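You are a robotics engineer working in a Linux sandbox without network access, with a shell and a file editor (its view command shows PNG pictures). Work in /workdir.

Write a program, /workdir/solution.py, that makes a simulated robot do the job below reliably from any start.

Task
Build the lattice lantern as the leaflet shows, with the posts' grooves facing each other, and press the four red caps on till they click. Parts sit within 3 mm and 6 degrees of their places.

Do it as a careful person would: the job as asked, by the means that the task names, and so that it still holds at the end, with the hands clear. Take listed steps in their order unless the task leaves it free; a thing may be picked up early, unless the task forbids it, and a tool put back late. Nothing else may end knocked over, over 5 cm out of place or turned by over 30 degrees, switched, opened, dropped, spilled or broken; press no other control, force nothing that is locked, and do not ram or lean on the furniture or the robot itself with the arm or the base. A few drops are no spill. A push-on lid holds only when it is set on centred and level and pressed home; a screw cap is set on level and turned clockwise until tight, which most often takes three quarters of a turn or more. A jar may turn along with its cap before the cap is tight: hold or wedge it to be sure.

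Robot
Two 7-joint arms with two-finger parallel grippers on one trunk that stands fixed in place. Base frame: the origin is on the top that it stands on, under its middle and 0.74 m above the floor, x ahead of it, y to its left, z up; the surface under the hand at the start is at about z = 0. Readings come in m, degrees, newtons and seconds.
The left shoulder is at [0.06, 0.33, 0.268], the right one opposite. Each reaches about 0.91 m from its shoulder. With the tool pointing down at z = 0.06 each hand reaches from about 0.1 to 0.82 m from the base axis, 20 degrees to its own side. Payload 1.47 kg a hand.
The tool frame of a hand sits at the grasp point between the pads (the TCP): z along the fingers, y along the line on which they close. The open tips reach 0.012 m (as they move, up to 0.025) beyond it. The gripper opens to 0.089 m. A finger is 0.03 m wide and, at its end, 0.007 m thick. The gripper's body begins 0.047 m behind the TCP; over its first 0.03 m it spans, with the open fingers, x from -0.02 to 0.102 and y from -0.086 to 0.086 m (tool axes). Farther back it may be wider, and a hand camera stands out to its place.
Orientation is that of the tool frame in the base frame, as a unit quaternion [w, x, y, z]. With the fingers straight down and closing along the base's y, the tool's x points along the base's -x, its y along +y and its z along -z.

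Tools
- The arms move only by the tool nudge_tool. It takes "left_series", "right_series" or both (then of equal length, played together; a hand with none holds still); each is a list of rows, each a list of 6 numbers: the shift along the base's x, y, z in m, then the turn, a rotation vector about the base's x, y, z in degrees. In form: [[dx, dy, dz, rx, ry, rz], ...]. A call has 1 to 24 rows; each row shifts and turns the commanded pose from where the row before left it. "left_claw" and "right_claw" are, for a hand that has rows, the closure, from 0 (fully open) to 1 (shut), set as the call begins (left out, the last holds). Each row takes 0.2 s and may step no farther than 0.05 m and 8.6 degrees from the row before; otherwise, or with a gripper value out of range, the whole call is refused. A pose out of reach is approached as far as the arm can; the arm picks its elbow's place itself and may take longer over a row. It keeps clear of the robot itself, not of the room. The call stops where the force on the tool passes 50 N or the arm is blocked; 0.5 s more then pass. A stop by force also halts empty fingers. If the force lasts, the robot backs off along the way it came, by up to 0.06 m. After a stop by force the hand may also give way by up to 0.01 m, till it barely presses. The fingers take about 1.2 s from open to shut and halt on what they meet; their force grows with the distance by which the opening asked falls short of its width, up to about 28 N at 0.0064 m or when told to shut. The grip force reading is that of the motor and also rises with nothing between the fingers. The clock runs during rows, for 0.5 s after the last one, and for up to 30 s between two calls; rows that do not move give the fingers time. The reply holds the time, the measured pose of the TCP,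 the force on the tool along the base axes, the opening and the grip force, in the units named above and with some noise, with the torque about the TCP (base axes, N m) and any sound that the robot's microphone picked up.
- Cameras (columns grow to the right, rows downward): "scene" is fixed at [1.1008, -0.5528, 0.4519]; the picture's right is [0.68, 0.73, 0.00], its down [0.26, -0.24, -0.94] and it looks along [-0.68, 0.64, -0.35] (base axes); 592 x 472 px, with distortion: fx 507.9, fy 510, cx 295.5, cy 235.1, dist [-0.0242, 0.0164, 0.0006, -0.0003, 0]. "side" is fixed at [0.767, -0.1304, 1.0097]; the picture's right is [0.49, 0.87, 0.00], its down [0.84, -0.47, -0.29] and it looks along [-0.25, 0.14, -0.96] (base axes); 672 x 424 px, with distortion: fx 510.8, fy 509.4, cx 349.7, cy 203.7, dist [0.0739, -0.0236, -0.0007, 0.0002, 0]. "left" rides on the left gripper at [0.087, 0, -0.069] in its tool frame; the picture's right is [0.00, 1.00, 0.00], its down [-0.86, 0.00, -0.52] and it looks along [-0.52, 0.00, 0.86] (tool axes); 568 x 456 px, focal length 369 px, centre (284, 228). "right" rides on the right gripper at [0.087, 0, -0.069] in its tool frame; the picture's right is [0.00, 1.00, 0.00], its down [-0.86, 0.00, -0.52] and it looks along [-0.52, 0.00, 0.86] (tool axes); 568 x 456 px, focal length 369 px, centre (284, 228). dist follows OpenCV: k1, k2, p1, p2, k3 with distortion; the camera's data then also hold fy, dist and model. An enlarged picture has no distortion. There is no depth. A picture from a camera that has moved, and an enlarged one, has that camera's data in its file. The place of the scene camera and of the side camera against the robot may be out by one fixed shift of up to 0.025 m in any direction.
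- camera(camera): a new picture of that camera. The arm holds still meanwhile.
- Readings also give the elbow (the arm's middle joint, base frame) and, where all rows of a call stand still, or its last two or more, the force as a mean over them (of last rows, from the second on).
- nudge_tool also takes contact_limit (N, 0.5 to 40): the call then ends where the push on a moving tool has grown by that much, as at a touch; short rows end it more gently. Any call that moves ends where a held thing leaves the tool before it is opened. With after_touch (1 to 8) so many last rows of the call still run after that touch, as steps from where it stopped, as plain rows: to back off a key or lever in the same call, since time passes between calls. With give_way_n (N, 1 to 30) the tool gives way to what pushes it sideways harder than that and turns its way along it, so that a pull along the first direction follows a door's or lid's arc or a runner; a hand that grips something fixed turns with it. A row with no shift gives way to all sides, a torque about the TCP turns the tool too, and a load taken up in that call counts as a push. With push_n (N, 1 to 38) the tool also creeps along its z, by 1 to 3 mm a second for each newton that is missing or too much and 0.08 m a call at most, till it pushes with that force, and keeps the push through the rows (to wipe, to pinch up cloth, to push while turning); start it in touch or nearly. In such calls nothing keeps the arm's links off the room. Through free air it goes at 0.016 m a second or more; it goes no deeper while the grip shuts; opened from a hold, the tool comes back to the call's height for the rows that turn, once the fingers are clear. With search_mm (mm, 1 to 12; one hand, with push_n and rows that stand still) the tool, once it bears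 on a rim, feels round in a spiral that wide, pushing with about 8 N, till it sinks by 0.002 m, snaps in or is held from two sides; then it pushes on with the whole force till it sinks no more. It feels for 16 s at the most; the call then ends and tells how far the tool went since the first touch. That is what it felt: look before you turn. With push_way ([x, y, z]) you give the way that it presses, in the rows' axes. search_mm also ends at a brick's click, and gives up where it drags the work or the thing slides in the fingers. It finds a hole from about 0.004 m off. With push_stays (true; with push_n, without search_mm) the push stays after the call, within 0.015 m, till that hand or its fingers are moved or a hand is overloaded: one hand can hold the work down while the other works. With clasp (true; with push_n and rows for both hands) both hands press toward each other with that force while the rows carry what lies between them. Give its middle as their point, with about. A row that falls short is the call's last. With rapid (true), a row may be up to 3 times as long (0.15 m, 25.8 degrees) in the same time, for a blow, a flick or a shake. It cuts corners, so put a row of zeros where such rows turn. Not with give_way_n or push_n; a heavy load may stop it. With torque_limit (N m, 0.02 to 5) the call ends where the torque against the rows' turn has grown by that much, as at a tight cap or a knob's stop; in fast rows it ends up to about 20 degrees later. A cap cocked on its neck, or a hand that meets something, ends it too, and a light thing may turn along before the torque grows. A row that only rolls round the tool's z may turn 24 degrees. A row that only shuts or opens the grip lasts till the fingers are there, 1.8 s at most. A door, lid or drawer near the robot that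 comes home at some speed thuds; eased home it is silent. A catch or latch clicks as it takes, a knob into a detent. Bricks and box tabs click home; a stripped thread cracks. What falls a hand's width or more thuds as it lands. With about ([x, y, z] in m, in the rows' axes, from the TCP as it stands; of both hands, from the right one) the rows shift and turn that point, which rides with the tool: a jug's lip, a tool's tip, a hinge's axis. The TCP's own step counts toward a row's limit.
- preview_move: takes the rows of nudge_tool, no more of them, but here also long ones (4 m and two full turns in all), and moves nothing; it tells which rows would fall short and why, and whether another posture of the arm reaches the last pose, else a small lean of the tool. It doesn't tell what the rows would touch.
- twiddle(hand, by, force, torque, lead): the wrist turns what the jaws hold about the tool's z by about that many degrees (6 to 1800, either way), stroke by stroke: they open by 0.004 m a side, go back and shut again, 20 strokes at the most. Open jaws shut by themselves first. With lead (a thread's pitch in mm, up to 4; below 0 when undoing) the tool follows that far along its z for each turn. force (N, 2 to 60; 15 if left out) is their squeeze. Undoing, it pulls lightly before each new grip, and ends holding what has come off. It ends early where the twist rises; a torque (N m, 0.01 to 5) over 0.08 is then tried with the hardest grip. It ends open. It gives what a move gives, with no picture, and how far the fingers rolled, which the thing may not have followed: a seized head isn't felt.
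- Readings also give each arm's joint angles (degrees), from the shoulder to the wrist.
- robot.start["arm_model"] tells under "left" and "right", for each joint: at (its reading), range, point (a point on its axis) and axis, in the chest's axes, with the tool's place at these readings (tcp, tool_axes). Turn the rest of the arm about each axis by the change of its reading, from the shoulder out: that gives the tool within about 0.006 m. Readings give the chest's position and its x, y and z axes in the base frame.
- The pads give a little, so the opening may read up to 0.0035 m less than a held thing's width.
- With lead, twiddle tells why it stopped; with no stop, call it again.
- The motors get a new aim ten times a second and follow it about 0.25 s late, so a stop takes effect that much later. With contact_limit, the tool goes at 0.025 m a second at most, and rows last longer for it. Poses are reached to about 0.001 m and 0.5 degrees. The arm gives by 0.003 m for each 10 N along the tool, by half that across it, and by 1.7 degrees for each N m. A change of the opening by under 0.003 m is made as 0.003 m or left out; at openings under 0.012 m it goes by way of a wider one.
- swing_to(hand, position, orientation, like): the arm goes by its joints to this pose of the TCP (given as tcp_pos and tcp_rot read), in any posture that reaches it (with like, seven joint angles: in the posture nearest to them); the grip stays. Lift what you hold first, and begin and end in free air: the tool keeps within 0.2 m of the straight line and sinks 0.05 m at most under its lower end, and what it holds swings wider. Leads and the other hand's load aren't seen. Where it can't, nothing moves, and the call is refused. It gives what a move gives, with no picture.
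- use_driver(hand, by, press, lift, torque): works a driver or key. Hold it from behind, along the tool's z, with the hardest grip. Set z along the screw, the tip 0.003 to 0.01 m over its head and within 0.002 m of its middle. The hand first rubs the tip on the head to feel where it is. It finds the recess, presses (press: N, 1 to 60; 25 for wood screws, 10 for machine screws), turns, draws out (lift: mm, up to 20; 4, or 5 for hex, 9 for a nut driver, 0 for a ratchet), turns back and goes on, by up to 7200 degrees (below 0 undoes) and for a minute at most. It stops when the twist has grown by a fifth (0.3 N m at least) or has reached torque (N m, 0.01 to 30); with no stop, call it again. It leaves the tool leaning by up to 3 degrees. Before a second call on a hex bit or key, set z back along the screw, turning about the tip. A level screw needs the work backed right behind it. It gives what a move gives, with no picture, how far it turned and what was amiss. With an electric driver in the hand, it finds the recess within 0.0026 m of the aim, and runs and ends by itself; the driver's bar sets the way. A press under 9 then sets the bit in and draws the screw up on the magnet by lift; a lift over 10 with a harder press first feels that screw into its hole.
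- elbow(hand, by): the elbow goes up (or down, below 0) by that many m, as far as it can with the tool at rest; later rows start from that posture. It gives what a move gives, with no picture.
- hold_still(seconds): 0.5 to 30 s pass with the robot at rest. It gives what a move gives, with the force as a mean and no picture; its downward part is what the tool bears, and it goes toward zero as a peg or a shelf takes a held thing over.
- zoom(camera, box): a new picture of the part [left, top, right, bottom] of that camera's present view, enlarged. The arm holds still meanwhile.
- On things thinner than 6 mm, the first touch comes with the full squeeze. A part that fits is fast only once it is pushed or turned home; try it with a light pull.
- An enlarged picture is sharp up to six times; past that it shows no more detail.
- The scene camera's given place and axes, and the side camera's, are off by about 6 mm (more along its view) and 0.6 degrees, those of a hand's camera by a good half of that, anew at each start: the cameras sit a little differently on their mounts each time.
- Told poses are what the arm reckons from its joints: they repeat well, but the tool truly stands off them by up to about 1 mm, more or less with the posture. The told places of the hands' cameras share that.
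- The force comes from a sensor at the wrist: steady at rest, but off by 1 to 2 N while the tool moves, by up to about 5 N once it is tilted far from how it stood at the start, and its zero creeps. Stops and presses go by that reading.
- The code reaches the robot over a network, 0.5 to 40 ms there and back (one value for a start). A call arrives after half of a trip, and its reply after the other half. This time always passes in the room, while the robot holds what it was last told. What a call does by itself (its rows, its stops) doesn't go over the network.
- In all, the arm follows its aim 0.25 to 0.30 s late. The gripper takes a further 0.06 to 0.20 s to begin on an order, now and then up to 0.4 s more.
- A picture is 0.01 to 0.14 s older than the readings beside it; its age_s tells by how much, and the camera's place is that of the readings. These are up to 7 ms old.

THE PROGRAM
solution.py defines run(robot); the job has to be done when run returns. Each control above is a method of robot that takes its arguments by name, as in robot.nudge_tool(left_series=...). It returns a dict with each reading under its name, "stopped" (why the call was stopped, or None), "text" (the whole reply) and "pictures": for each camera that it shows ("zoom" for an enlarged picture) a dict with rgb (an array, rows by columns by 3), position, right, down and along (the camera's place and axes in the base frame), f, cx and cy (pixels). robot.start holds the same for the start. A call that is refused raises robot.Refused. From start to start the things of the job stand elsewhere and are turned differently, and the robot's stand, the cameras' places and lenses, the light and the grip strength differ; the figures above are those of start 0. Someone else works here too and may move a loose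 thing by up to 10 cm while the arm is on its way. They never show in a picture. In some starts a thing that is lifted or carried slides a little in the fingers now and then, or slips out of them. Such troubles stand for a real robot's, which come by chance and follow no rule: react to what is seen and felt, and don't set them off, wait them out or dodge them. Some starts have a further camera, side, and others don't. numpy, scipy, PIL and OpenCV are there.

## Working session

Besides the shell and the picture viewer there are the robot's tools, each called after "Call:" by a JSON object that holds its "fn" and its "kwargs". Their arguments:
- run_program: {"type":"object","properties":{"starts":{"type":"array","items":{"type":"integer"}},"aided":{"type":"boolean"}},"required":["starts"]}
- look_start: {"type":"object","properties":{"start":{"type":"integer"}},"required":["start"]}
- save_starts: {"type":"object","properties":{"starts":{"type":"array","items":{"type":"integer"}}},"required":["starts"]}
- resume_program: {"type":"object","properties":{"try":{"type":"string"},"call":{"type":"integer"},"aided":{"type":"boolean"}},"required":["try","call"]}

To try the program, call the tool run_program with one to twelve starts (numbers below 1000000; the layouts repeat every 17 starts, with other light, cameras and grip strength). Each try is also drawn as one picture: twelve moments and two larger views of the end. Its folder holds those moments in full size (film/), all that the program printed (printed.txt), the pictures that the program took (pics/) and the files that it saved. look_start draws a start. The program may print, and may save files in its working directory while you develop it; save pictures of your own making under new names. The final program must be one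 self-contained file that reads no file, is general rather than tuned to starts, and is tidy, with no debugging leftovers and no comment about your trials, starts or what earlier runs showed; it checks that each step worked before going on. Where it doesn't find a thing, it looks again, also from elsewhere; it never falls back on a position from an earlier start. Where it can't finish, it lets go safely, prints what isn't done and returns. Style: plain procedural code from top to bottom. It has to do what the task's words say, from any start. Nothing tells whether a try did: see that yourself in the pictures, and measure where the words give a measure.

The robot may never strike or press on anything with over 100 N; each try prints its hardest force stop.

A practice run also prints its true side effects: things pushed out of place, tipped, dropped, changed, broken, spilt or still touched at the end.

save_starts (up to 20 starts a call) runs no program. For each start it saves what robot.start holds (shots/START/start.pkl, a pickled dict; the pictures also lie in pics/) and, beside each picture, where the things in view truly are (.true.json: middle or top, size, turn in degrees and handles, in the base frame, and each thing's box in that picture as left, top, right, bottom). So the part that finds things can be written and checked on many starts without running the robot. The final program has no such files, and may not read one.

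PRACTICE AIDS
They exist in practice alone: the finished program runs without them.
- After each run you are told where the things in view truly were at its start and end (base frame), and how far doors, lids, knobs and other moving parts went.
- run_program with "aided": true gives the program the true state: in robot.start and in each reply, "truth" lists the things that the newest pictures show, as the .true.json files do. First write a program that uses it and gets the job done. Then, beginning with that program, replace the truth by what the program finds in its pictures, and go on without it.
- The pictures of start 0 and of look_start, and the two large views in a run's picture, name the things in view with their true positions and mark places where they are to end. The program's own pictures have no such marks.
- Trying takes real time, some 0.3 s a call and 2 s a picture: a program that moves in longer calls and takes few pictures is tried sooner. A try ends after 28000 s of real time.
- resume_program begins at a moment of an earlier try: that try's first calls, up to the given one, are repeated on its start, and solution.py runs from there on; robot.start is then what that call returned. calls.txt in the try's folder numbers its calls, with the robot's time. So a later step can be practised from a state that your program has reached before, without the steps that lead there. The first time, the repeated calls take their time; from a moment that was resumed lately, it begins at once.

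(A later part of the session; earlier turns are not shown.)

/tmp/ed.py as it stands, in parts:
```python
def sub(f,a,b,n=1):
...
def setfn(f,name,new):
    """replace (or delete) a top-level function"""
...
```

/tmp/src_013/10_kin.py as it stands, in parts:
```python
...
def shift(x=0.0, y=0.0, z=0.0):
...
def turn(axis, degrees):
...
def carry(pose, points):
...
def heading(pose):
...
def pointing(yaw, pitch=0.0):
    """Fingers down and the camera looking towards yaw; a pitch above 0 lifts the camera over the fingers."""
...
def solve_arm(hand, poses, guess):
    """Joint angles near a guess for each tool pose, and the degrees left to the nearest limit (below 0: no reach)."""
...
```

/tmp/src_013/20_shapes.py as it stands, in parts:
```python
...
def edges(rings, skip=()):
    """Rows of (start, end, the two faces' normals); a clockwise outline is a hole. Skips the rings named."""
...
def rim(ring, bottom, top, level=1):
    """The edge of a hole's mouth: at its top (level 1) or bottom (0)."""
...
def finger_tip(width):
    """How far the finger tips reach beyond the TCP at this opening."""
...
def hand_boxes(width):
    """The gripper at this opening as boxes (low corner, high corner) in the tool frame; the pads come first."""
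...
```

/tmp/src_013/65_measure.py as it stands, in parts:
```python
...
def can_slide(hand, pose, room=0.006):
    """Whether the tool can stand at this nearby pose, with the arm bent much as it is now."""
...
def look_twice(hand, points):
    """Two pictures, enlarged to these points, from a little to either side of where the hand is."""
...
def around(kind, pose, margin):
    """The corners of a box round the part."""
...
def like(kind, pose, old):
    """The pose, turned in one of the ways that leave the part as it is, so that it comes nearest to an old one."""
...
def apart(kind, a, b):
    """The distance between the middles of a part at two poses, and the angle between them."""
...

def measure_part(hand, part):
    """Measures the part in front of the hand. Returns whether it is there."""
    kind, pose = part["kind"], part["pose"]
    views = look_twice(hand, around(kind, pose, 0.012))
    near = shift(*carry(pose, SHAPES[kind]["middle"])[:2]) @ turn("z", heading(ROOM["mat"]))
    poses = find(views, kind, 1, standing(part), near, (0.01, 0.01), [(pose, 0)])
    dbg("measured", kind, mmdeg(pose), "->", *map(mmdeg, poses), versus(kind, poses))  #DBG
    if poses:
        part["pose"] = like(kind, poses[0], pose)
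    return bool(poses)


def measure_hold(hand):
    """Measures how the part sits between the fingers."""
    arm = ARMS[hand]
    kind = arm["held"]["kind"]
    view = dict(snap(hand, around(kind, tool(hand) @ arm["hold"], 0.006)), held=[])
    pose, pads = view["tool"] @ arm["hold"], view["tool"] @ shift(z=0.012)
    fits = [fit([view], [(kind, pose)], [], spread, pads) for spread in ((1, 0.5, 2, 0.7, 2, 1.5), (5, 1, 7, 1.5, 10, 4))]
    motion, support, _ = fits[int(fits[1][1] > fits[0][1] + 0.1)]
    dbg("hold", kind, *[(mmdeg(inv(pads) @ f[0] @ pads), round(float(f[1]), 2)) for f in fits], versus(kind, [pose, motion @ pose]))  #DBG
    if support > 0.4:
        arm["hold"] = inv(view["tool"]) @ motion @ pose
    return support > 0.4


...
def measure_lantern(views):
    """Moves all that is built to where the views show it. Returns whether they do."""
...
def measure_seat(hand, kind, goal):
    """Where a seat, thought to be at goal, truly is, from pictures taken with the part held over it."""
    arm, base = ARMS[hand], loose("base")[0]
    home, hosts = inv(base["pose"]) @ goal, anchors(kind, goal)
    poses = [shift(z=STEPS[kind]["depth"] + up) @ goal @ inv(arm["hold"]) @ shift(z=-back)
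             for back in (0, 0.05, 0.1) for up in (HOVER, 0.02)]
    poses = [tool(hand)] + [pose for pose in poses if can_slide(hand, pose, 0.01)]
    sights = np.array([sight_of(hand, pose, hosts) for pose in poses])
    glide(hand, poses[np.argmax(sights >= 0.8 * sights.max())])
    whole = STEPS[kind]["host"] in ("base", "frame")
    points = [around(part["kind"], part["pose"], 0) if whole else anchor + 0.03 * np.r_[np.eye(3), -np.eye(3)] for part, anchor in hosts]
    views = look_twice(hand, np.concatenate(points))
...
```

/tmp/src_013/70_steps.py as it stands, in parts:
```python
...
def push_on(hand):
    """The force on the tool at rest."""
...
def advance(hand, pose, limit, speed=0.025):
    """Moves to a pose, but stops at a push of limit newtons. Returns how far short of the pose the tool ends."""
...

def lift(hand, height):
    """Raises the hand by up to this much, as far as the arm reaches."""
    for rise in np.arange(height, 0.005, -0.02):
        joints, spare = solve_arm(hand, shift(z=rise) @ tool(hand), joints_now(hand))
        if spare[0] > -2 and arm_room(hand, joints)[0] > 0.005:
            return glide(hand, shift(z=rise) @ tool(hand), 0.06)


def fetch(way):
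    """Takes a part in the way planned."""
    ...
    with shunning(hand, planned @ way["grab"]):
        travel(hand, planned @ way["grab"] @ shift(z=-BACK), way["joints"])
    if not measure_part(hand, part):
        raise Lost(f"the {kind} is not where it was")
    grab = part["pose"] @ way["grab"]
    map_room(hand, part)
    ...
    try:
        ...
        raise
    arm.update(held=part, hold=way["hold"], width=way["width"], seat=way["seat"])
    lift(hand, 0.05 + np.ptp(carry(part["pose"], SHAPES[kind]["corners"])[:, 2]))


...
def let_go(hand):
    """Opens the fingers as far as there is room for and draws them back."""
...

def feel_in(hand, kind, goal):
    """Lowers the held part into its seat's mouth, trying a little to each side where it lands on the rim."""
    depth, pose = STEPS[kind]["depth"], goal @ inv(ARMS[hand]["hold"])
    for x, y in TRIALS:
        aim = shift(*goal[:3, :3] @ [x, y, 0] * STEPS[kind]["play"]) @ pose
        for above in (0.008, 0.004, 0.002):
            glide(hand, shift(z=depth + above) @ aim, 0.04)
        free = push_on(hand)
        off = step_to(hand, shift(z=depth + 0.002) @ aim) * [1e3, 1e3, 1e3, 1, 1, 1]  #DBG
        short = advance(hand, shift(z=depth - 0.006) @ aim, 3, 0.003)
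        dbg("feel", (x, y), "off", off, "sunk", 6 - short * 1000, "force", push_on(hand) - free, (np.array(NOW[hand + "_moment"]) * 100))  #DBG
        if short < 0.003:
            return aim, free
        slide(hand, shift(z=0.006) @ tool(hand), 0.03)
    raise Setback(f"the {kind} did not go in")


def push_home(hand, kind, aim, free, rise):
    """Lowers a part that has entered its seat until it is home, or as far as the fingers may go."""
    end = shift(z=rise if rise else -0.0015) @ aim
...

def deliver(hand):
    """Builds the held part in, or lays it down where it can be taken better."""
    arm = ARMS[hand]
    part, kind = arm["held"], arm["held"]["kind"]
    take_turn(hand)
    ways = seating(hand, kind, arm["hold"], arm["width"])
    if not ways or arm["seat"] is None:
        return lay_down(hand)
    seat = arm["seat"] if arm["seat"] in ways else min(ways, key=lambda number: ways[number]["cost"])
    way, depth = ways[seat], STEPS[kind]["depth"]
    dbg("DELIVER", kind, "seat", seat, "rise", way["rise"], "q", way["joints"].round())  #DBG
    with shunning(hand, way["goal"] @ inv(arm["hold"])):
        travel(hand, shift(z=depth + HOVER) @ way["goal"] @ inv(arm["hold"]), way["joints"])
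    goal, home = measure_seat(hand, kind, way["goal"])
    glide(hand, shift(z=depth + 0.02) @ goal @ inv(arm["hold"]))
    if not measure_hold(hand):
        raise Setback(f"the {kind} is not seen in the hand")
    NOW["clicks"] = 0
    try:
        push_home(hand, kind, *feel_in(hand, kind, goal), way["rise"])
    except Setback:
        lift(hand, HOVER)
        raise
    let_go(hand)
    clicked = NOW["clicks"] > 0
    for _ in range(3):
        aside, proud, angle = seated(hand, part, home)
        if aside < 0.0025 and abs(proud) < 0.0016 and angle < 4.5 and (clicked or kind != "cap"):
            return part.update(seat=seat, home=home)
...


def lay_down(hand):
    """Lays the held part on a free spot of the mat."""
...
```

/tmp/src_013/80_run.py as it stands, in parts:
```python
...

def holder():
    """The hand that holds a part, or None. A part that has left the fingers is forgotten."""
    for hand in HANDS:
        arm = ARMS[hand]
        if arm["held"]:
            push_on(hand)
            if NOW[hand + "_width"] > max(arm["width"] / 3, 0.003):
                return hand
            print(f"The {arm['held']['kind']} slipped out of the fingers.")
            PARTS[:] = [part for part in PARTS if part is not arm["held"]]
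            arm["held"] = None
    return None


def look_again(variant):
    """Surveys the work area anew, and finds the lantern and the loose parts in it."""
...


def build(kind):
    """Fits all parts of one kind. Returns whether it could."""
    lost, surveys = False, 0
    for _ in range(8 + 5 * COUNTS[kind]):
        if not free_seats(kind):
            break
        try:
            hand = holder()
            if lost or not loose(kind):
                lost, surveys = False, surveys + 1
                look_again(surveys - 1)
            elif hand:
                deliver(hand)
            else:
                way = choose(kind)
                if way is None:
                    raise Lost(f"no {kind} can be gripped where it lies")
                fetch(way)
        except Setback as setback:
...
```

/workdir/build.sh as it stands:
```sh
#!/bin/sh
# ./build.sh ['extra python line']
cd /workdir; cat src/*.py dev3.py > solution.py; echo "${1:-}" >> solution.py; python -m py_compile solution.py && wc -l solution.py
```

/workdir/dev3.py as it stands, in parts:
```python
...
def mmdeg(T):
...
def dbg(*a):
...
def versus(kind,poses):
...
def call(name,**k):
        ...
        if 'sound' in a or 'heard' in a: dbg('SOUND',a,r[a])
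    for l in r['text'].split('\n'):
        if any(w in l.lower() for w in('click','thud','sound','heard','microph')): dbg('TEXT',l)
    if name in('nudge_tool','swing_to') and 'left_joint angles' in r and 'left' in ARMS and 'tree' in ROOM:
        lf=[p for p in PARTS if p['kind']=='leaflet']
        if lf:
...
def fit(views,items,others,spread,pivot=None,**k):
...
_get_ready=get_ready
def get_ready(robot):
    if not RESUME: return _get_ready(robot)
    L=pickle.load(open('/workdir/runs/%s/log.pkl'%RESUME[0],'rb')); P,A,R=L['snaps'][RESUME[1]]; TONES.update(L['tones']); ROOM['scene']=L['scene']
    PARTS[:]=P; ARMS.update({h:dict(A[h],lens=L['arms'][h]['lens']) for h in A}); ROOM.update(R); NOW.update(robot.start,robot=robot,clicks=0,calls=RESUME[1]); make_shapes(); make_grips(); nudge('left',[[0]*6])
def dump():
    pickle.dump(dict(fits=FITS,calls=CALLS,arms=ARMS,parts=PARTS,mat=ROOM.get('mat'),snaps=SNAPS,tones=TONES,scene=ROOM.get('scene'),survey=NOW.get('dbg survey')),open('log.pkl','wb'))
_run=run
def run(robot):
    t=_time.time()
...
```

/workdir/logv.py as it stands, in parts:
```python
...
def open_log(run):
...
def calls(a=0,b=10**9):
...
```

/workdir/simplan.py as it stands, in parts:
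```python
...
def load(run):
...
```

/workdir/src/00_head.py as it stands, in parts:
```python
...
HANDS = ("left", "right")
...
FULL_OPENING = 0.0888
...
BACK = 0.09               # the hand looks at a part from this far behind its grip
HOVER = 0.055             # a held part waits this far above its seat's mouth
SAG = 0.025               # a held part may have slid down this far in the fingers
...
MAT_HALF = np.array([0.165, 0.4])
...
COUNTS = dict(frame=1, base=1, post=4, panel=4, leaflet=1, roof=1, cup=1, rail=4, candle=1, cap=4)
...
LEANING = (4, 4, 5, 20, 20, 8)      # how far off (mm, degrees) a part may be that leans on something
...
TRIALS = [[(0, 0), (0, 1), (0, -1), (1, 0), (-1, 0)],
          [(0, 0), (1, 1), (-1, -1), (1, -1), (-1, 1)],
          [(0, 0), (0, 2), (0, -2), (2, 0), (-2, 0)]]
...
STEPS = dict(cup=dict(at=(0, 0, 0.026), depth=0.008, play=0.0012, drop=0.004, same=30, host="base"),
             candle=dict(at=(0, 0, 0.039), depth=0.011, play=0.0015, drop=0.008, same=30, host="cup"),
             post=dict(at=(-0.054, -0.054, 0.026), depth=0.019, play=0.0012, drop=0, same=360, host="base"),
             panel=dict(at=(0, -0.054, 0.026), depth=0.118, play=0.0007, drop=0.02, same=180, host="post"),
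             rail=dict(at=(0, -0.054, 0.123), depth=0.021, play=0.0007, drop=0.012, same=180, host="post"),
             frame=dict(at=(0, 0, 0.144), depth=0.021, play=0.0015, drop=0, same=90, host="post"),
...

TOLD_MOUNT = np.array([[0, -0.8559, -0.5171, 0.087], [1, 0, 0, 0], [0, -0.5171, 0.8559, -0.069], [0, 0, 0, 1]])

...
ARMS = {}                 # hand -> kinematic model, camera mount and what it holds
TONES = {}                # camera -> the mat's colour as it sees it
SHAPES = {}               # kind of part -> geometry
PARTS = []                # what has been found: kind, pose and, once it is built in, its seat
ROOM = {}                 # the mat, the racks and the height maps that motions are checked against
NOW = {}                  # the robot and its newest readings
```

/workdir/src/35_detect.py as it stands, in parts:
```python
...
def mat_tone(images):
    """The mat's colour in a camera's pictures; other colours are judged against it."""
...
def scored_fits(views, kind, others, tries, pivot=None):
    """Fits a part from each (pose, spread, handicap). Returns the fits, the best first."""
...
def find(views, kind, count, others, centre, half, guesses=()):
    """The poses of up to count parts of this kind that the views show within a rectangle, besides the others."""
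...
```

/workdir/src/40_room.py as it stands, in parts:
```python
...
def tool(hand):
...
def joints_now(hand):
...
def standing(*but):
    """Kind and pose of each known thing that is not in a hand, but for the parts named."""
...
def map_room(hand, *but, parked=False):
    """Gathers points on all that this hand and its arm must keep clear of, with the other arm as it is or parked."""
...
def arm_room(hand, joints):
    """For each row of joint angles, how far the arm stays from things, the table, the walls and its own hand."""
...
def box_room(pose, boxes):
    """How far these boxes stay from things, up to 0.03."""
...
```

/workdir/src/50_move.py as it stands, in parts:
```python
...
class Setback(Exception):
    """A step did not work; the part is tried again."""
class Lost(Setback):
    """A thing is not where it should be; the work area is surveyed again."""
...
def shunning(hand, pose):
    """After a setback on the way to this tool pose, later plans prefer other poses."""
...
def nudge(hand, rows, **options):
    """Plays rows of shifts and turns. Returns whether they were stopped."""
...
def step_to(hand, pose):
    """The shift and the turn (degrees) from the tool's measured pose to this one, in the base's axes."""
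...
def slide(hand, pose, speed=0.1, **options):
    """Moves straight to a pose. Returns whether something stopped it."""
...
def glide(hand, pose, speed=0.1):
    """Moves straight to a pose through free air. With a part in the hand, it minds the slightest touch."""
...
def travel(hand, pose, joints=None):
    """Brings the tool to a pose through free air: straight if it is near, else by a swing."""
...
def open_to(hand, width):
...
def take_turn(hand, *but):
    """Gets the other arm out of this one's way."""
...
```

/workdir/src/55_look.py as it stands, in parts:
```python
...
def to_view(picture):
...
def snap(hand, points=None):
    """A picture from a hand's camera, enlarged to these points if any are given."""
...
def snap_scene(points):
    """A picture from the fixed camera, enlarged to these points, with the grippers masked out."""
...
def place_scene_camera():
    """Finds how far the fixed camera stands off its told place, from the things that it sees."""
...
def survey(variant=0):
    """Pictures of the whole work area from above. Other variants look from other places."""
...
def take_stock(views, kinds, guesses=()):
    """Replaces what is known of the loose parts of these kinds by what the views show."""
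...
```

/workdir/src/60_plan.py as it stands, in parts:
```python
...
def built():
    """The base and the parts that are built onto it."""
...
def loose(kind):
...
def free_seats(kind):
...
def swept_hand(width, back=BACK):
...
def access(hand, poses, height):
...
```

```bash
cd /workdir && python - <<'EOF'
exec(open('/tmp/ed.py').read())
setfn('65_measure.py','measure_part','''
def measure_part(hand, part):
    """Measures the part in front of the hand."""
    kind, pose = part["kind"], part["pose"]
    views = look_twice(hand, around(kind, pose, 0.014))
    near = shift(*carry(pose, SHAPES[kind]["middle"])[:2]) @ turn("z", heading(ROOM["mat"]))
    poses = find(views, kind, 1, standing(part), near, (0.01, 0.01), [(pose, 0)])
    dbg("measured", kind, mmdeg(pose), "->", *map(mmdeg, poses), versus(kind, poses))  #DBG
    if not poses:
        ROOM["doubted"].append((kind, pose))
        raise Lost(f"the {kind} is not where it was")
    part["pose"] = like(kind, poses[0], pose)


def snap_lantern(points):
    """The fixed camera's view of these points, placed by the lantern's edges. It comes in a list, which may be empty."""
    if not ROOM["scene"]["placed"]:
        return []
    view = snap_scene(points)
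    held = [(arm["held"]["kind"], tool(hand) @ arm["hold"]) for hand, arm in ARMS.items() if arm["held"]]
    motion, support, _ = fit([view], [(part["kind"], part["pose"]) for part in built()], standing(*built()) + held,
                             (1.5, 1.5, 1.5, 0.01, 0.01, 0.01))
    dbg("  scene", mmdeg(motion), support)  #DBG
    return [dict(view, pose=inv(motion) @ view["pose"]) if support > 0.4 else view]
''')
setfn('65_measure.py','measure_hold','''
def measure_hold(hand, below):
    """Measures how the part, held over a point, sits between the fingers. Returns whether it could be seen."""
    arm = ARMS[hand]
    kind = arm["held"]["kind"]
    box = around(kind, tool(hand) @ arm["hold"], 0.015)
    views = [dict(snap(hand, box), held=[]), *snap_lantern(np.r_[box, below + 0.05 * STAR])]
    pose, pads = views[0]["tool"] @ arm["hold"], views[0]["tool"] @ shift(z=0.012)
    down = -pads[:3, ::2][:, :2] @ pads[2, ::2][:2]
    narrow, wide = (1, 0.5, 2, 0.7, 2, 1.5), (5, 1, 7, 1.5, 10, 4)
    tries = [(pose, narrow, 0)] + [(shift(*down * sag) @ pose, wide, 0.12) for sag in (0, SAG / 2, SAG)]
    fits = scored_fits(views, kind, standing(), tries, pads)
    motion, support, _ = fit(views, [(kind, fits[0]["pose"])], standing(), narrow, pads)
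    dbg("hold", kind, *[(mmdeg(inv(pads) @ f["pose"] @ inv(pose) @ pads), round(2 - float(f["cost"]), 2), round(float(f["support"]), 2)) for f in fits[:2]], mmdeg(inv(pads) @ motion @ pads), support, versus(kind, [pose, motion @ fits[0]["pose"]]))  #DBG
    if support < 0.4:
        return False
    arm["hold"] = inv(views[0]["tool"]) @ motion @ fits[0]["pose"]
    distance, angle = apart(kind, pose, motion @ fits[0]["pose"])
    if distance > 0.006 or angle > 5:
        raise Setback(f"the {kind} has slid in the fingers")
    return True
''')
sub('65_measure.py','''    down = -pads[:3, ::2][:, :2] @ pads[2, ::2][:2]
''','''    down = pads[:3, 1] * pads[2, 1] - [0, 0, 1]
''')
sub('65_measure.py','''    poses = [shift(z=STEPS[kind]["depth"] + up) @ goal @ inv(arm["hold"]) @ shift(z=-back)
             for back in (0, 0.05, 0.1) for up in (HOVER, 0.02)]
    poses = [tool(hand)] + [pose for pose in poses if can_slide(hand, pose, 0.01)]
''','''    poses = [tool(hand) @ shift(z=-back) for back in (0.05, 0.1)]
    poses = [tool(hand)] + [pose for pose in poses if can_slide(hand, pose, 0.01)]
''')
sub('65_measure.py','anchor + 0.03 * np.r_[np.eye(3), -np.eye(3)]','anchor + 0.03 * STAR')
sub('65_measure.py','''    arm, base = ARMS[hand], loose("base")[0]
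    home, hosts''','''    base = loose("base")[0]
    home, hosts''')
sub('00_head.py','TOLD_MOUNT = ','STAR = np.r_[np.eye(3), -np.eye(3)]\nTOLD_MOUNT = ')
open('src/65_measure.py','a').write('''def measure_fit(hand, part, home):
    """How far a part that the hand has just left is from its seat: sideways, upwards and by its turn."""
    kind, base = part["kind"], loose("base")[0]
    map_room(hand)
    if box_room(tool(hand), hand_boxes(FULL_OPENING)) > 0.005:
        open_to(hand, FULL_OPENING)
    views = look_twice(hand, around(kind, base["pose"] @ home, 0.015))
    measure_lantern(views)
    goal, spread = base["pose"] @ home, (1.5, 1.5, 2, 1.5, 1.5, 2)
    views += snap_lantern(around(kind, goal, 0.04))
    fits = scored_fits(views, kind, standing(part), [(goal, spread, 0), (part["pose"], spread, 0.05), (goal, LEANING, 0.2)])
    part["pose"] = fits[0]["pose"]
    off = carry(part["pose"], SHAPES[kind]["middle"]) - carry(goal, SHAPES[kind]["middle"])
    dbg("seated", kind, off * 1000, apart(kind, goal, part["pose"])[1], [(round(2 - float(f["cost"]), 2), round(float(f["support"]), 2), f["handicap"]) for f in fits], versus(kind, [part["pose"]]))  #DBG
    if fits[0]["support"] < 0.35:
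        raise Lost(f"the {kind} is not seen in its seat")
    return norm(off[:2]), off[2], apart(kind, goal, part["pose"])[1]


''')
f='70_steps.py'
setfn(f,'seated','')
setfn(f,'lift','''
def lift(hand, height):
    """Raises the hand by up to this much, as far as the arm reaches."""
    for rise in np.arange(height, 0.005, -0.02):
        joints, spare = solve_arm(hand, shift(z=rise) @ tool(hand), joints_now(hand))
        if spare[0] > -2 and arm_room(hand, joints)[0] > 0.005:
            return slide(hand, shift(z=rise) @ tool(hand), 0.06)
''')
sub(f,'''        travel(hand, planned @ way["grab"] @ shift(z=-BACK), way["joints"])
    if not measure_part(hand, part):
        raise Lost(f"the {kind} is not where it was")
''','''        travel(hand, planned @ way["grab"] @ shift(z=-BACK), way["joints"])
        measure_part(hand, part)
''')
sub(f,'width=way["width"], seat=way["seat"])','width=way["width"], seat=way["seat"], tries=0)')
setfn(f,'feel_in','''
def feel_in(hand, kind, goal):
    """Lowers the held part into its seat's mouth, trying a little to each side where it lands on the rim."""
    arm, depth = ARMS[hand], STEPS[kind]["depth"]
    arm["tries"] += 1
    for x, y in TRIALS[(arm["tries"] - 1) % len(TRIALS)]:
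        aim = shift(*goal[:3, :3] @ [x, y, 0] * STEPS[kind]["play"]) @ goal @ inv(arm["hold"])
        for above in (0.008, 0.004, 0.002):
            if advance(hand, shift(z=depth + above) @ aim, 4, 0.025 if above > 0.005 else 0.01) > 0.0025:
                raise Setback(f"the {kind} met something above its seat")
        free = push_on(hand)
        off = step_to(hand, shift(z=depth + 0.002) @ aim) * [1e3, 1e3, 1e3, 1, 1, 1]  #DBG
        short = advance(hand, shift(z=depth - 0.006) @ aim, 3, 0.003)
        dbg("feel", (x, y), "off", off, "sunk", 6 - short * 1000, "force", push_on(hand) - free, (np.array(NOW[hand + "_moment"]) * 100))  #DBG
        if short < 0.003:
            return aim, free
        slide(hand, shift(z=0.006) @ tool(hand), 0.03)
    raise Setback(f"the {kind} did not go in")
''')
setfn(f,'press','''
def press(part, home):
    """Presses a part down from above with shut fingers. Returns the hand, and how far above its seat the part ends."""
    kind, goal = part["kind"], loose("base")[0]["pose"] @ home
    top = [0, dict(cup=0.0226, frame=0.055).get(kind, 0), SHAPES[kind]["corners"][:, 2].max()]
    poses = np.array([shift(*carry(part["pose"], top)) @ pointing(heading(goal) + yaw) @ shift(z=-finger_tip(0))
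                      for yaw in range(0, 360, 30)])
    ways = []
    for hand in HANDS:
        map_room(hand, part, parked=True)
        costs, (_, drawn, _) = access(hand, poses, 0.02)
        ways += [dict(hand=hand, pose=pose, joints=joints, cost=cost + np.abs(joints - joints_now(hand)).max() / 200)
                 for pose, joints, cost in zip(poses, drawn, costs) if box_room(pose, swept_hand(0)) > 0.003]
    way = min(ways, key=cost_of, default=dict(cost=np.inf))
    if way["cost"] == np.inf:
        raise Setback(f"the {kind} cannot be pressed")
    hand, pose = way["hand"], way["pose"]
    take_turn(hand)
    open_to(hand, 0)
    with shunning(hand, pose):
        travel(hand, pose @ shift(z=-BACK), way["joints"])
    for back in (0.025, 0.008):
        advance(hand, pose @ shift(z=-back), 5)
    advance(hand, pose @ shift(z=0.03), 40 if kind == "cap" else 20, 0.006)
    proud = tool(hand)[2, 3] - finger_tip(0) - carry(goal, top)[2]
    dbg("pressed", kind, hand, "by", (pose[2, 3] - tool(hand)[2, 3]) * 1000, "proud", proud * 1000, push_on(hand), NOW["clicks"])  #DBG
    slide(hand, pose @ shift(z=-BACK), 0.06)
    return hand, proud


def settle(hand, part, seat, home):
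    """Checks a part in its seat, and presses it home if it is not."""
    kind = part["kind"]
    aside, proud, angle = measure_fit(hand, part, home)
    for _ in range(2):
        if aside > 0.005 or angle > 12 or (proud < 0.002 and (NOW["clicks"] or kind != "cap")):
            break
        hand, proud = press(part, home)
        aside, _, angle = measure_fit(hand, part, home)
    if aside > 0.003 or proud > 0.002 or angle > 5:
        part["misfit"] = True
        raise Setback(f"the {kind} does not sit right")
    part.update(seat=seat, home=home)
''')
setfn(f,'deliver','''
def deliver(hand):
    """Builds the held part in, or lays it down where it can be taken better."""
    arm = ARMS[hand]
    part, kind = arm["held"], arm["held"]["kind"]
    take_turn(hand)
    ways = seating(hand, kind, arm["hold"], arm["width"]) if arm["seat"] is not None and arm["tries"] < 5 else {}
    if not ways:
        return lay_down(hand)
    seat = arm["seat"] if arm["seat"] in ways else min(ways, key=lambda number: ways[number]["cost"])
    way, hover = ways[seat], shift(z=STEPS[kind]["depth"] + HOVER)
    dbg("DELIVER", kind, "seat", seat, "rise", way["rise"], "q", way["joints"].round())  #DBG
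    with shunning(hand, way["goal"] @ inv(arm["hold"])):
        travel(hand, hover @ way["goal"] @ inv(arm["hold"]), way["joints"])
        goal, home = measure_seat(hand, kind, way["goal"])
        glide(hand, hover @ goal @ inv(arm["hold"]))
        if not measure_hold(hand, goal[:3, 3] + [0, 0, STEPS[kind]["depth"]]):
            arm["tries"] += 2
            raise Setback(f"the {kind} is not seen in the hand")
    NOW["clicks"] = 0
    try:
        push_home(hand, kind, *feel_in(hand, kind, goal), way["rise"])
    except Setback:
        lift(hand, HOVER)
        raise
    let_go(hand)
    settle(hand, part, seat, home)
''')
sub(f,'    measure_hold(hand)\n','    measure_hold(hand, way["goal"][:3, 3])\n')
f='80_run.py'
setfn(f,'holder','''
def holder():
    """The hand that holds a part, or None. A part that has left the fingers is looked for."""
    for hand, arm in ARMS.items():
        if arm["held"]:
            push_on(hand)
            if NOW[hand + "_width"] > max(arm["width"] / 3, 0.003):
                return hand
            part, arm["held"] = arm["held"], None
            PARTS[:] = [known for known in PARTS if known is not part]
            raise Lost(f"the {part['kind']} has left the fingers")
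    return None
''')
setfn(f,'look_again','''
def look_again(kind, variant):
    """Surveys the work area anew, and finds the lantern and the loose parts in it."""
    views = survey(variant)
    if not measure_lantern(views):
        base = loose("base")[0]["pose"]
        for found in find(views, "base", 1, standing(*built()), ROOM["mat"], MAT_HALF):
            for part in built():
                part["pose"] = like("frame", found, base) @ inv(base) @ part["pose"]
    take_stock(views, [*STEPS], [(kind, goals[0]) for goals in free_seats(kind).values()])


def work_on(kind):
    """Does the next thing that brings a part of this kind nearer to its seat."""
    hand = holder()
    if hand:
        return deliver(hand)
    if not loose(kind):
        raise Lost(f"no {kind} is seen")
    for part, (seat, goals) in product(loose(kind), free_seats(kind).items()):
        distance, angle = apart(kind, goals[0], part["pose"])
        if distance < 0.006 and angle < 10 and "misfit" not in part:
            home = inv(loose("base")[0]["pose"]) @ like(kind, goals[0], part["pose"])
            part.update(pose=like(kind, part["pose"], goals[0]), misfit=True)
            return settle(press(part, home)[0], part, seat, home)
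    way = choose(kind)
    if way is None:
        raise Lost(f"no {kind} can be gripped where it lies")
    fetch(way)
''')
setfn(f,'build','''
def build(kind):
    """Fits all parts of one kind. Returns whether it could."""
    lost, surveys = False, 0
    for _ in range(12 + 6 * COUNTS[kind]):
        if not free_seats(kind):
            break
        try:
            if lost:
                look_again(kind, surveys)
                lost, surveys = False, surveys + 1
            work_on(kind)
        except Setback as setback:
            print(f"Trying again: {setback}.")
            dbg("SETBACK", setback)  #DBG
            lost = isinstance(setback, Lost)
    return not free_seats(kind)
''')
EOF
python - <<'EOF'
s=open('/workdir/dev3.py').read()
s=s.replace('''P,A,R=L['snaps'][RESUME[1]]; TONES.update(L['tones']); ROOM['scene']=L['scene']
''','''P,A,R=L['snaps'][RESUME[1]]; old='tones' not in L; R.setdefault('doubted',[])
    if old:
        st=pickle.load(open('/workdir/shots/%s/start.pkl'%RESUME[0].split('start')[1],'rb')); L['scene']=dict(to_view(st['pictures']['scene']),error=np.eye(4)); L['tones']={h:A[h]['mat tone'] for h in A}; L['tones']['scene']=mat_tone([L['scene']['image']]); [a.setdefault('tries',0) for a in A.values()]
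    TONES.update(L['tones']); ROOM['scene']=L['scene']
''').replace("nudge('left',[[0]*6])\n","nudge('left',[[0]*6])\n    if old: place_scene_camera()\n    HOOK()\ndef HOOK(): pass\n")
s=s.replace('''    for l in r['text'].split('\\n'):
        if any(w in l.lower() for w in('click','thud','sound','heard','microph')): dbg('TEXT',l)
''','')
open('/workdir/dev3.py','w').write(s)
EOF
grep -n "checkpoint" runs/013_start5/dbg.txt | sed -n 12,18p; sed -n 128,145p runs/013_start5/dbg.txt | cut -c1-200; ./build.sh 'MAXSET=5; RESUME=("013_start3",887)'
```

```text
109:[324 417s] -- checkpoint
117:[355 448s] -- checkpoint
123:[372 473s] -- checkpoint
135:[410 516s] -- checkpoint
141:[426 539s] -- checkpoint
162:[531 643s] -- checkpoint
183:[635 748s] -- checkpoint
[381 482s] seat panel sights [13.1 13.1 12.  13.8 11.  12.5] moved [-0.4  0.9 -0.3] 0.0336 base  vs truth [-0.1, -0.1, -0.7] yaw 0.1
[384 484s] hold panel ('(0.6 -0.0 -0.6|0.02 -0.35 -0.18)', 0.95) ('(0.8 -0.1 -1.0|0.03 -0.46 -0.15)', 0.94)  vs truth [-0.1, 0.5, -0.5] yaw 0.0 vs truth [-0.0, -0.0, -0.0] yaw 0.2
[390 492s] feel (0, 0) off [-0.4 -0.1 -0.3  0.4 -0.3 -0. ] sunk 6.1063 force [0.4 0.1 0. ] [4. 0. 1.]
[396 501s] push 5 short 2.7967 force [0.4 0.1 0.5]
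[398 503s] push 15 short 2.689 force [-0.7  1.9  6.5]
[400 506s] push 30 short 2.7217 force [-0.8  2.1 10.3]
[410 516s] seated panel [-0.8  0.   0.6] 0.3787 [0.96, 0.96]  vs truth [-0.8, -0.5, 0.5] yaw -0.2
[410 516s] -- checkpoint
[410 516s] FETCH panel left seat 0 cost 1.2867 hold (-22.3 0.0 96.6|-178.46 0.00 -23.49) open 0.03
[417 525s]    scores panel [(1.66, 0), (1.65, 0), (0.97, 0)]
[417 525s] measured panel (441.7 326.7 15.6|1.78 -0.09 89.97) -> (443.8 325.4 15.7|0.23 -0.39 90.03)  vs truth [-0.3, 0.0, 0.2] yaw 0.0
[422 530s] last look 0.5042 0.8879
[425 536s] gripped 0.006 off [ 0.1  0.3 -0.  -0.1  0.  -0.2] [-0.1, -0.4, 0.2]
[426 539s] -- checkpoint
[427 540s] DELIVER panel seat 0 rise 0.0 q [-50.  -1.   0. 110.  13.  62. -55.]
[436 549s] lantern ('(-0.2 0.2 -0.1|0.00 0.00 0.20)', 0.92) ('(-0.2 0.2 -0.1|0.00 0.00 0.19)', 0.91)
[436 549s]   host post (-0.6 0.2 0.0|0.20 -0.12 1.58) 0.9362 total (-1.1 0.8 -0.2|-0.19 -0.11 0.38)  vs truth [-0.8, 0.1, -1.1] yaw 0.7
[436 549s]   host post (0.4 -0.0 -0.1|-0.14 0.16 0.26) 0.954 total (-0.5 0.4 -0.1|-0.25 -0.19 -0.10)  vs truth [-0.2, 0.2, -1.2] yaw 0.2
1886 solution.py
```

```bash
cd /workdir && python - <<'EOF'
s=open('/workdir/dev3.py').read()
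s=s.replace('''    if not RESUME: return _get_ready(robot)
''','''    global RESUME
    if robot.start['time_s']<0.5: return _get_ready(robot)
    def _t(r): return min(abs(float(l.split()[1])-robot.start['time_s']) for l in open('/workdir/runs/%s/calls.txt'%r[0]) if l.split()[0]==str(r[1]))
    RESUME=min(RESUME,key=_t); dbg('resume',RESUME,_t(RESUME))
''')
open('/workdir/dev3.py','w').write(s)
EOF
./build.sh 'MAXSET=4; RESUME=[("013_start3",887),("013_start5",426)]'
```

```text
1889 solution.py
```

Call:
{"fn": "resume_program", "kwargs": {"try": "013_start3", "call": 887, "aided": true}}

```text
start 3: the program ran to its end; ended at 1104 s after 6 calls; force stops 0; side effects: none; picture: runs/014_start3/film.png
truly, at the start (base frame, m): oak lantern base middle [0.425, 0.02, 0.029], turned 90.0 degrees; red candle cup middle [0.626, -0.08, 0.024], turned 0.0 degrees; battery candle middle [0.625, -0.252, 0.037], turned 106.0 degrees; grooved walnut post middle [0.546, -0.305, 0.096], turned 90.0 degrees; lattice panel middle [0.492, 0.325, 0.064], turned 90.0 degrees; maple rail middle [0.307, 0.068, 0.022], turned -73.0 degrees; grooved walnut post middle [0.492, -0.305, 0.096], turned 90.0 degrees; lattice panel middle [0.444, 0.325, 0.064], turned 90.0 degrees; maple rail middle [0.264, 0.318, 0.01], turned 132.0 degrees; grooved walnut post middle [0.438, -0.305, 0.096], turned 90.0 degrees; lattice panel middle [0.396, 0.325, 0.064], turned 90.0 degrees; maple rail middle [0.457, 0.419, 0.022], turned -4.0 degrees; grooved walnut post middle [0.384, -0.305, 0.096], turned 90.0 degrees; lattice panel middle [0.348, 0.325, 0.064], turned 90.0 degrees; maple rail middle [0.464, 0.2, 0.022], turned -173.0 degrees; oak top frame middle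 [0.41, -0.163, 0.017], turned 90.0 degrees
truly, at the end (base frame, m): oak lantern base middle [0.425, 0.02, 0.029], turned 90.0 degrees; red candle cup middle [0.426, 0.02, 0.05], turned 91.0 degrees; battery candle middle [0.425, 0.02, 0.076], turned -45.0 degrees; grooved walnut post middle [0.371, 0.074, 0.098], turned -90.0 degrees; lattice panel middle [0.425, 0.074, 0.086], turned 0.0 degrees; maple rail middle [0.371, 0.019, 0.145], turned 90.0 degrees; grooved walnut post middle [0.371, -0.034, 0.098], turned 0.0 degrees; lattice panel middle [0.371, 0.021, 0.086], turned -90.0 degrees; maple rail middle [0.479, 0.021, 0.145], turned -90.0 degrees; grooved walnut post middle [0.479, 0.074, 0.098], turned -180.0 degrees; lattice panel middle [0.426, -0.034, 0.086], turned 0.0 degrees; maple rail middle [0.425, 0.074, 0.145], turned 0.0 degrees; grooved walnut post middle [0.479, -0.034, 0.098], turned 90.0 degrees; lattice panel middle [0.479, 0.02, 0.086], turned -89.0 degrees; maple rail middle [0.425, -0.034, 0.145], turned -180.0 degrees; oak top frame middle [0.426, 0.02, 0.161], turned -180.0 degrees
Traceback (most recent call last):
  File "solution.py", line 1886, in run
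    try: _run(robot)
         ~~~~^^^^^^^
  File "solution.py", line 1812, in run
    if not build(kind):
           ~~~~~^^^^^^
  File "solution.py", line 1801, in build
    work_on(kind)
    ~~~~~~~^^^^^^
  File "solution.py", line 1788, in work_on
    fetch(way)
    ~~~~~^^^^^
  File "solution.py", line 1575, in fetch
    measure_part(hand, part)
    ~~~~~~~~~~~~^^^^^^^^^^^^
  File "solution.py", line 1410, in measure_part
    views = look_twice(hand, around(kind, pose, 0.014))
  File "solution.py", line 1384, in look_twice
    views.append(snap(hand, points))
                 ~~~~^^^^^^^^^^^^^^
  File "solution.py", line 1024, in snap
    picture = zoom(hand, dict(arm["lens"], pose=tool(hand) @ arm["mount"]), points)
  File "solution.py", line 1009, in zoom
    size = np.array(lens["image"].shape[1::-1])
                    ~~~~^^^^^^^^^
KeyError: 'image'

real 75 cpu 55 calls 893 sim 1103.9
```

```bash
cd /workdir && sed -i "s/\[a.setdefault('tries',0) for a in A.values()\]/[a.setdefault('tries',0) for a in A.values()]; [L['arms'][h].update(lens=to_view(st['pictures'][h])) for h in A]/" dev3.py && ./build.sh 'MAXSET=4; RESUME=[("013_start3",887),("013_start5",426)]'; cat runs/014_start3/dbg.txt; head -3 runs/014_start3/calls.txt; wc -l runs/014_start3/calls.txt; ls runs/014_start3/pics
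```

```text
1889 solution.py
[0 0s] resume ('013_start3', 887) 0.0
[889 1070s] scene camera (-12.2 -18.6 -5.9|0.26 -0.31 0.36) 0.8333
[889 1070s] -- checkpoint
[889 1070s] FETCH cap right seat 0 cost 1.5667 hold (10.0 -0.0 25.0|155.88 -90.00 -0.00) open 0.0444
1 1.8 s nudge_tool
2 2.5 s nudge_tool
3 6.3 s swing_to
893 runs/014_start3/calls.txt
942_zoom.json
942_zoom.png
944_zoom.json
944_zoom.png
```

Call:
{"fn": "resume_program", "kwargs": {"try": "013_start3", "call": 887, "aided": true}}

```text
start 3: the program ran to its end; ended at 1162 s after 36 calls; force stops 0; side effects: lantern cap1 is still touched; picture: runs/015_start3/film.png
truly, at the start (base frame, m): oak lantern base middle [0.425, 0.02, 0.029], turned 90.0 degrees; red candle cup middle [0.626, -0.08, 0.024], turned 0.0 degrees; battery candle middle [0.625, -0.252, 0.037], turned 106.0 degrees; grooved walnut post middle [0.546, -0.305, 0.096], turned 90.0 degrees; lattice panel middle [0.492, 0.325, 0.064], turned 90.0 degrees; maple rail middle [0.307, 0.068, 0.022], turned -73.0 degrees; grooved walnut post middle [0.492, -0.305, 0.096], turned 90.0 degrees; lattice panel middle [0.444, 0.325, 0.064], turned 90.0 degrees; maple rail middle [0.264, 0.318, 0.01], turned 132.0 degrees; grooved walnut post middle [0.438, -0.305, 0.096], turned 90.0 degrees; lattice panel middle [0.396, 0.325, 0.064], turned 90.0 degrees; maple rail middle [0.457, 0.419, 0.022], turned -4.0 degrees; grooved walnut post middle [0.384, -0.305, 0.096], turned 90.0 degrees; lattice panel middle [0.348, 0.325, 0.064], turned 90.0 degrees; maple rail middle [0.464, 0.2, 0.022], turned -173.0 degrees; oak top frame middle [0.41, -0.163, 0.017], turned 90.0 degrees
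truly, at the end (base frame, m): oak lantern base middle [0.425, 0.02, 0.029], turned 90.0 degrees; red candle cup middle [0.426, 0.02, 0.05], turned 91.0 degrees; battery candle middle [0.425, 0.02, 0.076], turned -45.0 degrees; grooved walnut post middle [0.371, 0.074, 0.098], turned -90.0 degrees; lattice panel middle [0.425, 0.074, 0.086], turned 0.0 degrees; maple rail middle [0.371, 0.019, 0.145], turned 90.0 degrees; grooved walnut post middle [0.371, -0.034, 0.098], turned 0.0 degrees; lattice panel middle [0.371, 0.021, 0.086], turned -90.0 degrees; maple rail middle [0.479, 0.021, 0.145], turned -90.0 degrees; grooved walnut post middle [0.479, 0.074, 0.098], turned -180.0 degrees; lattice panel middle [0.426, -0.034, 0.086], turned 0.0 degrees; maple rail middle [0.425, 0.074, 0.145], turned 0.0 degrees; grooved walnut post middle [0.479, -0.034, 0.098], turned 90.0 degrees; lattice panel middle [0.479, 0.02, 0.086], turned -89.0 degrees; maple rail middle [0.425, -0.034, 0.145], turned -180.0 degrees; oak top frame middle [0.426, 0.02, 0.161], turned -180.0 degrees
Trying again: the cap lies otherwise than it seemed.
Trying again: a move was refused: it found no way there; nothing moved.
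Trying again: a move was refused: it found no way there; nothing moved.
Trying again: a move was refused: it found no way there; nothing moved.
Trying again: a move was refused: it found no way there; nothing moved.
Traceback (most recent call last):
  File "solution.py", line 1886, in run
    try: _run(robot)
         ~~~~^^^^^^^
  File "solution.py", line 1812, in run
    if not build(kind):
           ~~~~~^^^^^^
  File "solution.py", line 1801, in build
    work_on(kind)
    ~~~~~~~^^^^^^
  File "solution.py", line 1774, in work_on
    hand = holder()
  File "solution.py", line 1865, in holder
    if NOW.get('setbacks',0)>MAXSET: raise RuntimeError('too many setbacks')
                                     ^^^^^^^^^^^^^^^^^^^^^^^^^^^^^^^^^^^^^^^
RuntimeError: too many setbacks

real 161 cpu 96 calls 919 sim 1160.9
```

```bash
cd /workdir && cut -c1-250 runs/015_start3/dbg.txt; python - <<'EOF'
exec(open('/workdir/logv.py').read())
open_log('015'); calls(905,930)
EOF
```

```text
[0 0s] resume ('013_start3', 887) 0.0
[889 1070s] scene camera (-12.2 -18.7 -5.8|0.26 -0.30 0.38) 0.8333
[889 1070s] -- checkpoint
[889 1070s] FETCH cap right seat 0 cost 1.5667 hold (10.0 -0.0 25.0|155.88 -90.00 -0.00) open 0.0444
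[897 1105s]    scores cap [(1.9, 0), (1.47, 0), (1.35, 0.1), (1.41, 0.1), (1.15, 0.2)]
[897 1105s] measured cap (589.8 102.7 14.1|5.60 2.24 0.11) -> (586.6 108.7 25.3|46.11 87.23 -52.54) 
[897 1105s] SETBACK the cap lies otherwise than it seemed
[897 1105s] -- checkpoint
[897 1105s] FETCH cap right seat 1 cost 4.1061 hold (-18.0 -0.0 17.0|-90.73 52.38 -90.73) open 0.0444
[904 1140s]    scores cap [(1.94, 0), (1.93, 0), (1.22, 0.1), (0.51, 0.2)]
[904 1140s] measured cap (586.6 108.7 25.3|83.57 42.83 0.37) -> (586.8 107.9 26.3|44.88 87.90 -54.65) 
[909 1144s] last look 0.5538 0.9451
[912 1149s] gripped 0.0198 off [-0.2 -0.7  0.2 -0.1  0.1 -0.1] [-0.5, 0.0, 0.5]
[913 1151s] -- checkpoint
[914 1152s] DELIVER cap seat 1 rise 0.002 q [   7.   46.    0.   79.   66.  121. -132.]
[916 1155s] REFUSED swing_to a move was refused: it found no way there; nothing moved
[915 1155s] SETBACK a move was refused: it found no way there; nothing moved
[915 1155s] -- checkpoint
[916 1156s] DELIVER cap seat 1 rise 0.002 q [   5.   34.    0.   99.   72.  109. -136.]
[918 1158s] REFUSED swing_to a move was refused: it found no way there; nothing moved
[917 1158s] SETBACK a move was refused: it found no way there; nothing moved
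[917 1158s] -- checkpoint
[918 1159s] DELIVER cap seat 1 rise 0.002 q [   4.   23.    0.  117.   81.   98. -140.]
[919 1159s] REFUSED swing_to a move was refused: it found no way there; nothing moved
[918 1159s] SETBACK a move was refused: it found no way there; nothing moved
[918 1159s] -- checkpoint
[919 1161s] DELIVER cap seat 1 rise 0.002 q [   5.   12.    0.  131.   94.   87. -144.]
[920 1161s] REFUSED swing_to a move was refused: it found no way there; nothing moved
[919 1161s] SETBACK a move was refused: it found no way there; nothing moved
[919 1161s] -- checkpoint
905 nudge r 2 rows sum [-23.2, -10.2, -0.6, -0.0, -0.1, -0.5] -> [593.4, 84.1, 131.6] F[-0.2, 0.3, 0.2] M[-0.07, -0.01, -0.01] w89.0 
906 nudge r 1 rows sum [0.0, 0.0, 0.0, 0.0, 0.0, 0.0] right_claw=0.5 -> [593.1, 83.7, 132.1] F[-0.3, 0.3, 0.3] M[-0.06, -0.03, 0.0] w44.8 
907 nudge r 3 rows sum [0.7, 3.3, -45.1, -0.1, -0.1, 0.4] -> [593.6, 87.4, 87.3] F[-0.4, 0.0, 0.6] M[-0.03, -0.03, 0.0] w44.8 
908 nudge r 1 rows sum [0.0, 0.0, 0.0, 0.0, 0.0, 0.0] -> [593.8, 87.4, 87.1] F[-0.4, 0.0, 0.3] M[-0.02, -0.04, 0.0] w44.8 
909 zoom r  
910 nudge r 9 rows sum [0.7, 2.8, -41.0, -0.1, 0.1, -0.1] contact_limit=5 -> [594.8, 89.5, 45.5] F[-0.1, 0.2, 0.5] M[-0.05, 0.01, -0.01] w44.8 
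911 nudge r 3 rows sum [-0.2, 1.0, -3.3, -0.1, 0.1, -0.1] contact_limit=5 -> [594.8, 91.2, 42.0] F[-0.2, 0.3, 0.4] M[-0.06, -0.01, 0.0] w44.8 
912 nudge r 1 rows sum [0.0, 0.0, 0.0, 0.0, 0.0, 0.0] right_claw=1.0 -> [594.8, 91.2, 42.0] F[-0.5, 0.0, 0.5] M[-0.02, -0.06, 0.0] w19.8 
913 nudge r 6 rows sum [0.0, 0.0, 71.0, 0.0, 0.0, 0.0] -> [594.5, 90.9, 112.7] F[-0.5, 0.1, -0.1] M[-0.03, -0.05, -0.01] w19.8 
914 nudge r 2 rows sum [0.0, 0.0, 0.0, 0.0, 0.0, 0.0] -> [594.6, 91.1, 113.0] F[-0.4, 0.0, 0.0] M[-0.02, -0.03, 0.0] w19.8 
915 swing r like [39, 43, -3, 55, 5, 79, 99] -> [593.9, 91.7, 233.5] F[-0.6, 0.2, -0.2] M[-0.04, -0.07, 0.0] w19.8 q[39, 43, -3, 54, 5, 79, 99] 
916 nudge r 2 rows sum [0.0, 0.0, 0.0, 0.0, 0.0, 0.0] -> [593.8, 91.9, 233.5] F[-0.1, 0.3, 0.2] M[-0.06, 0.0, 0.0] w19.8 
917 swing r like [38, 50, -3, 32, 6, 94, 100] -> [593.3, 91.8, 292.9] F[-0.4, 0.1, 0.3] M[-0.03, -0.04, 0.0] w19.8 q[38, 50, -3, 33, 5, 93, 100] 
918 nudge r 2 rows sum [0.0, 0.0, 0.0, 0.0, 0.0, 0.0] -> [593.3, 91.8, 293.0] F[-0.4, 0.2, 0.1] M[-0.04, -0.03, 0.0] w19.8 
919 nudge r 2 rows sum [0.0, 0.0, 0.0, 0.0, 0.0, 0.0] -> [593.3, 91.8, 292.9] F[-0.4, 0.1, 0.1] M[-0.03, -0.04, 0.0] w19.8 
```

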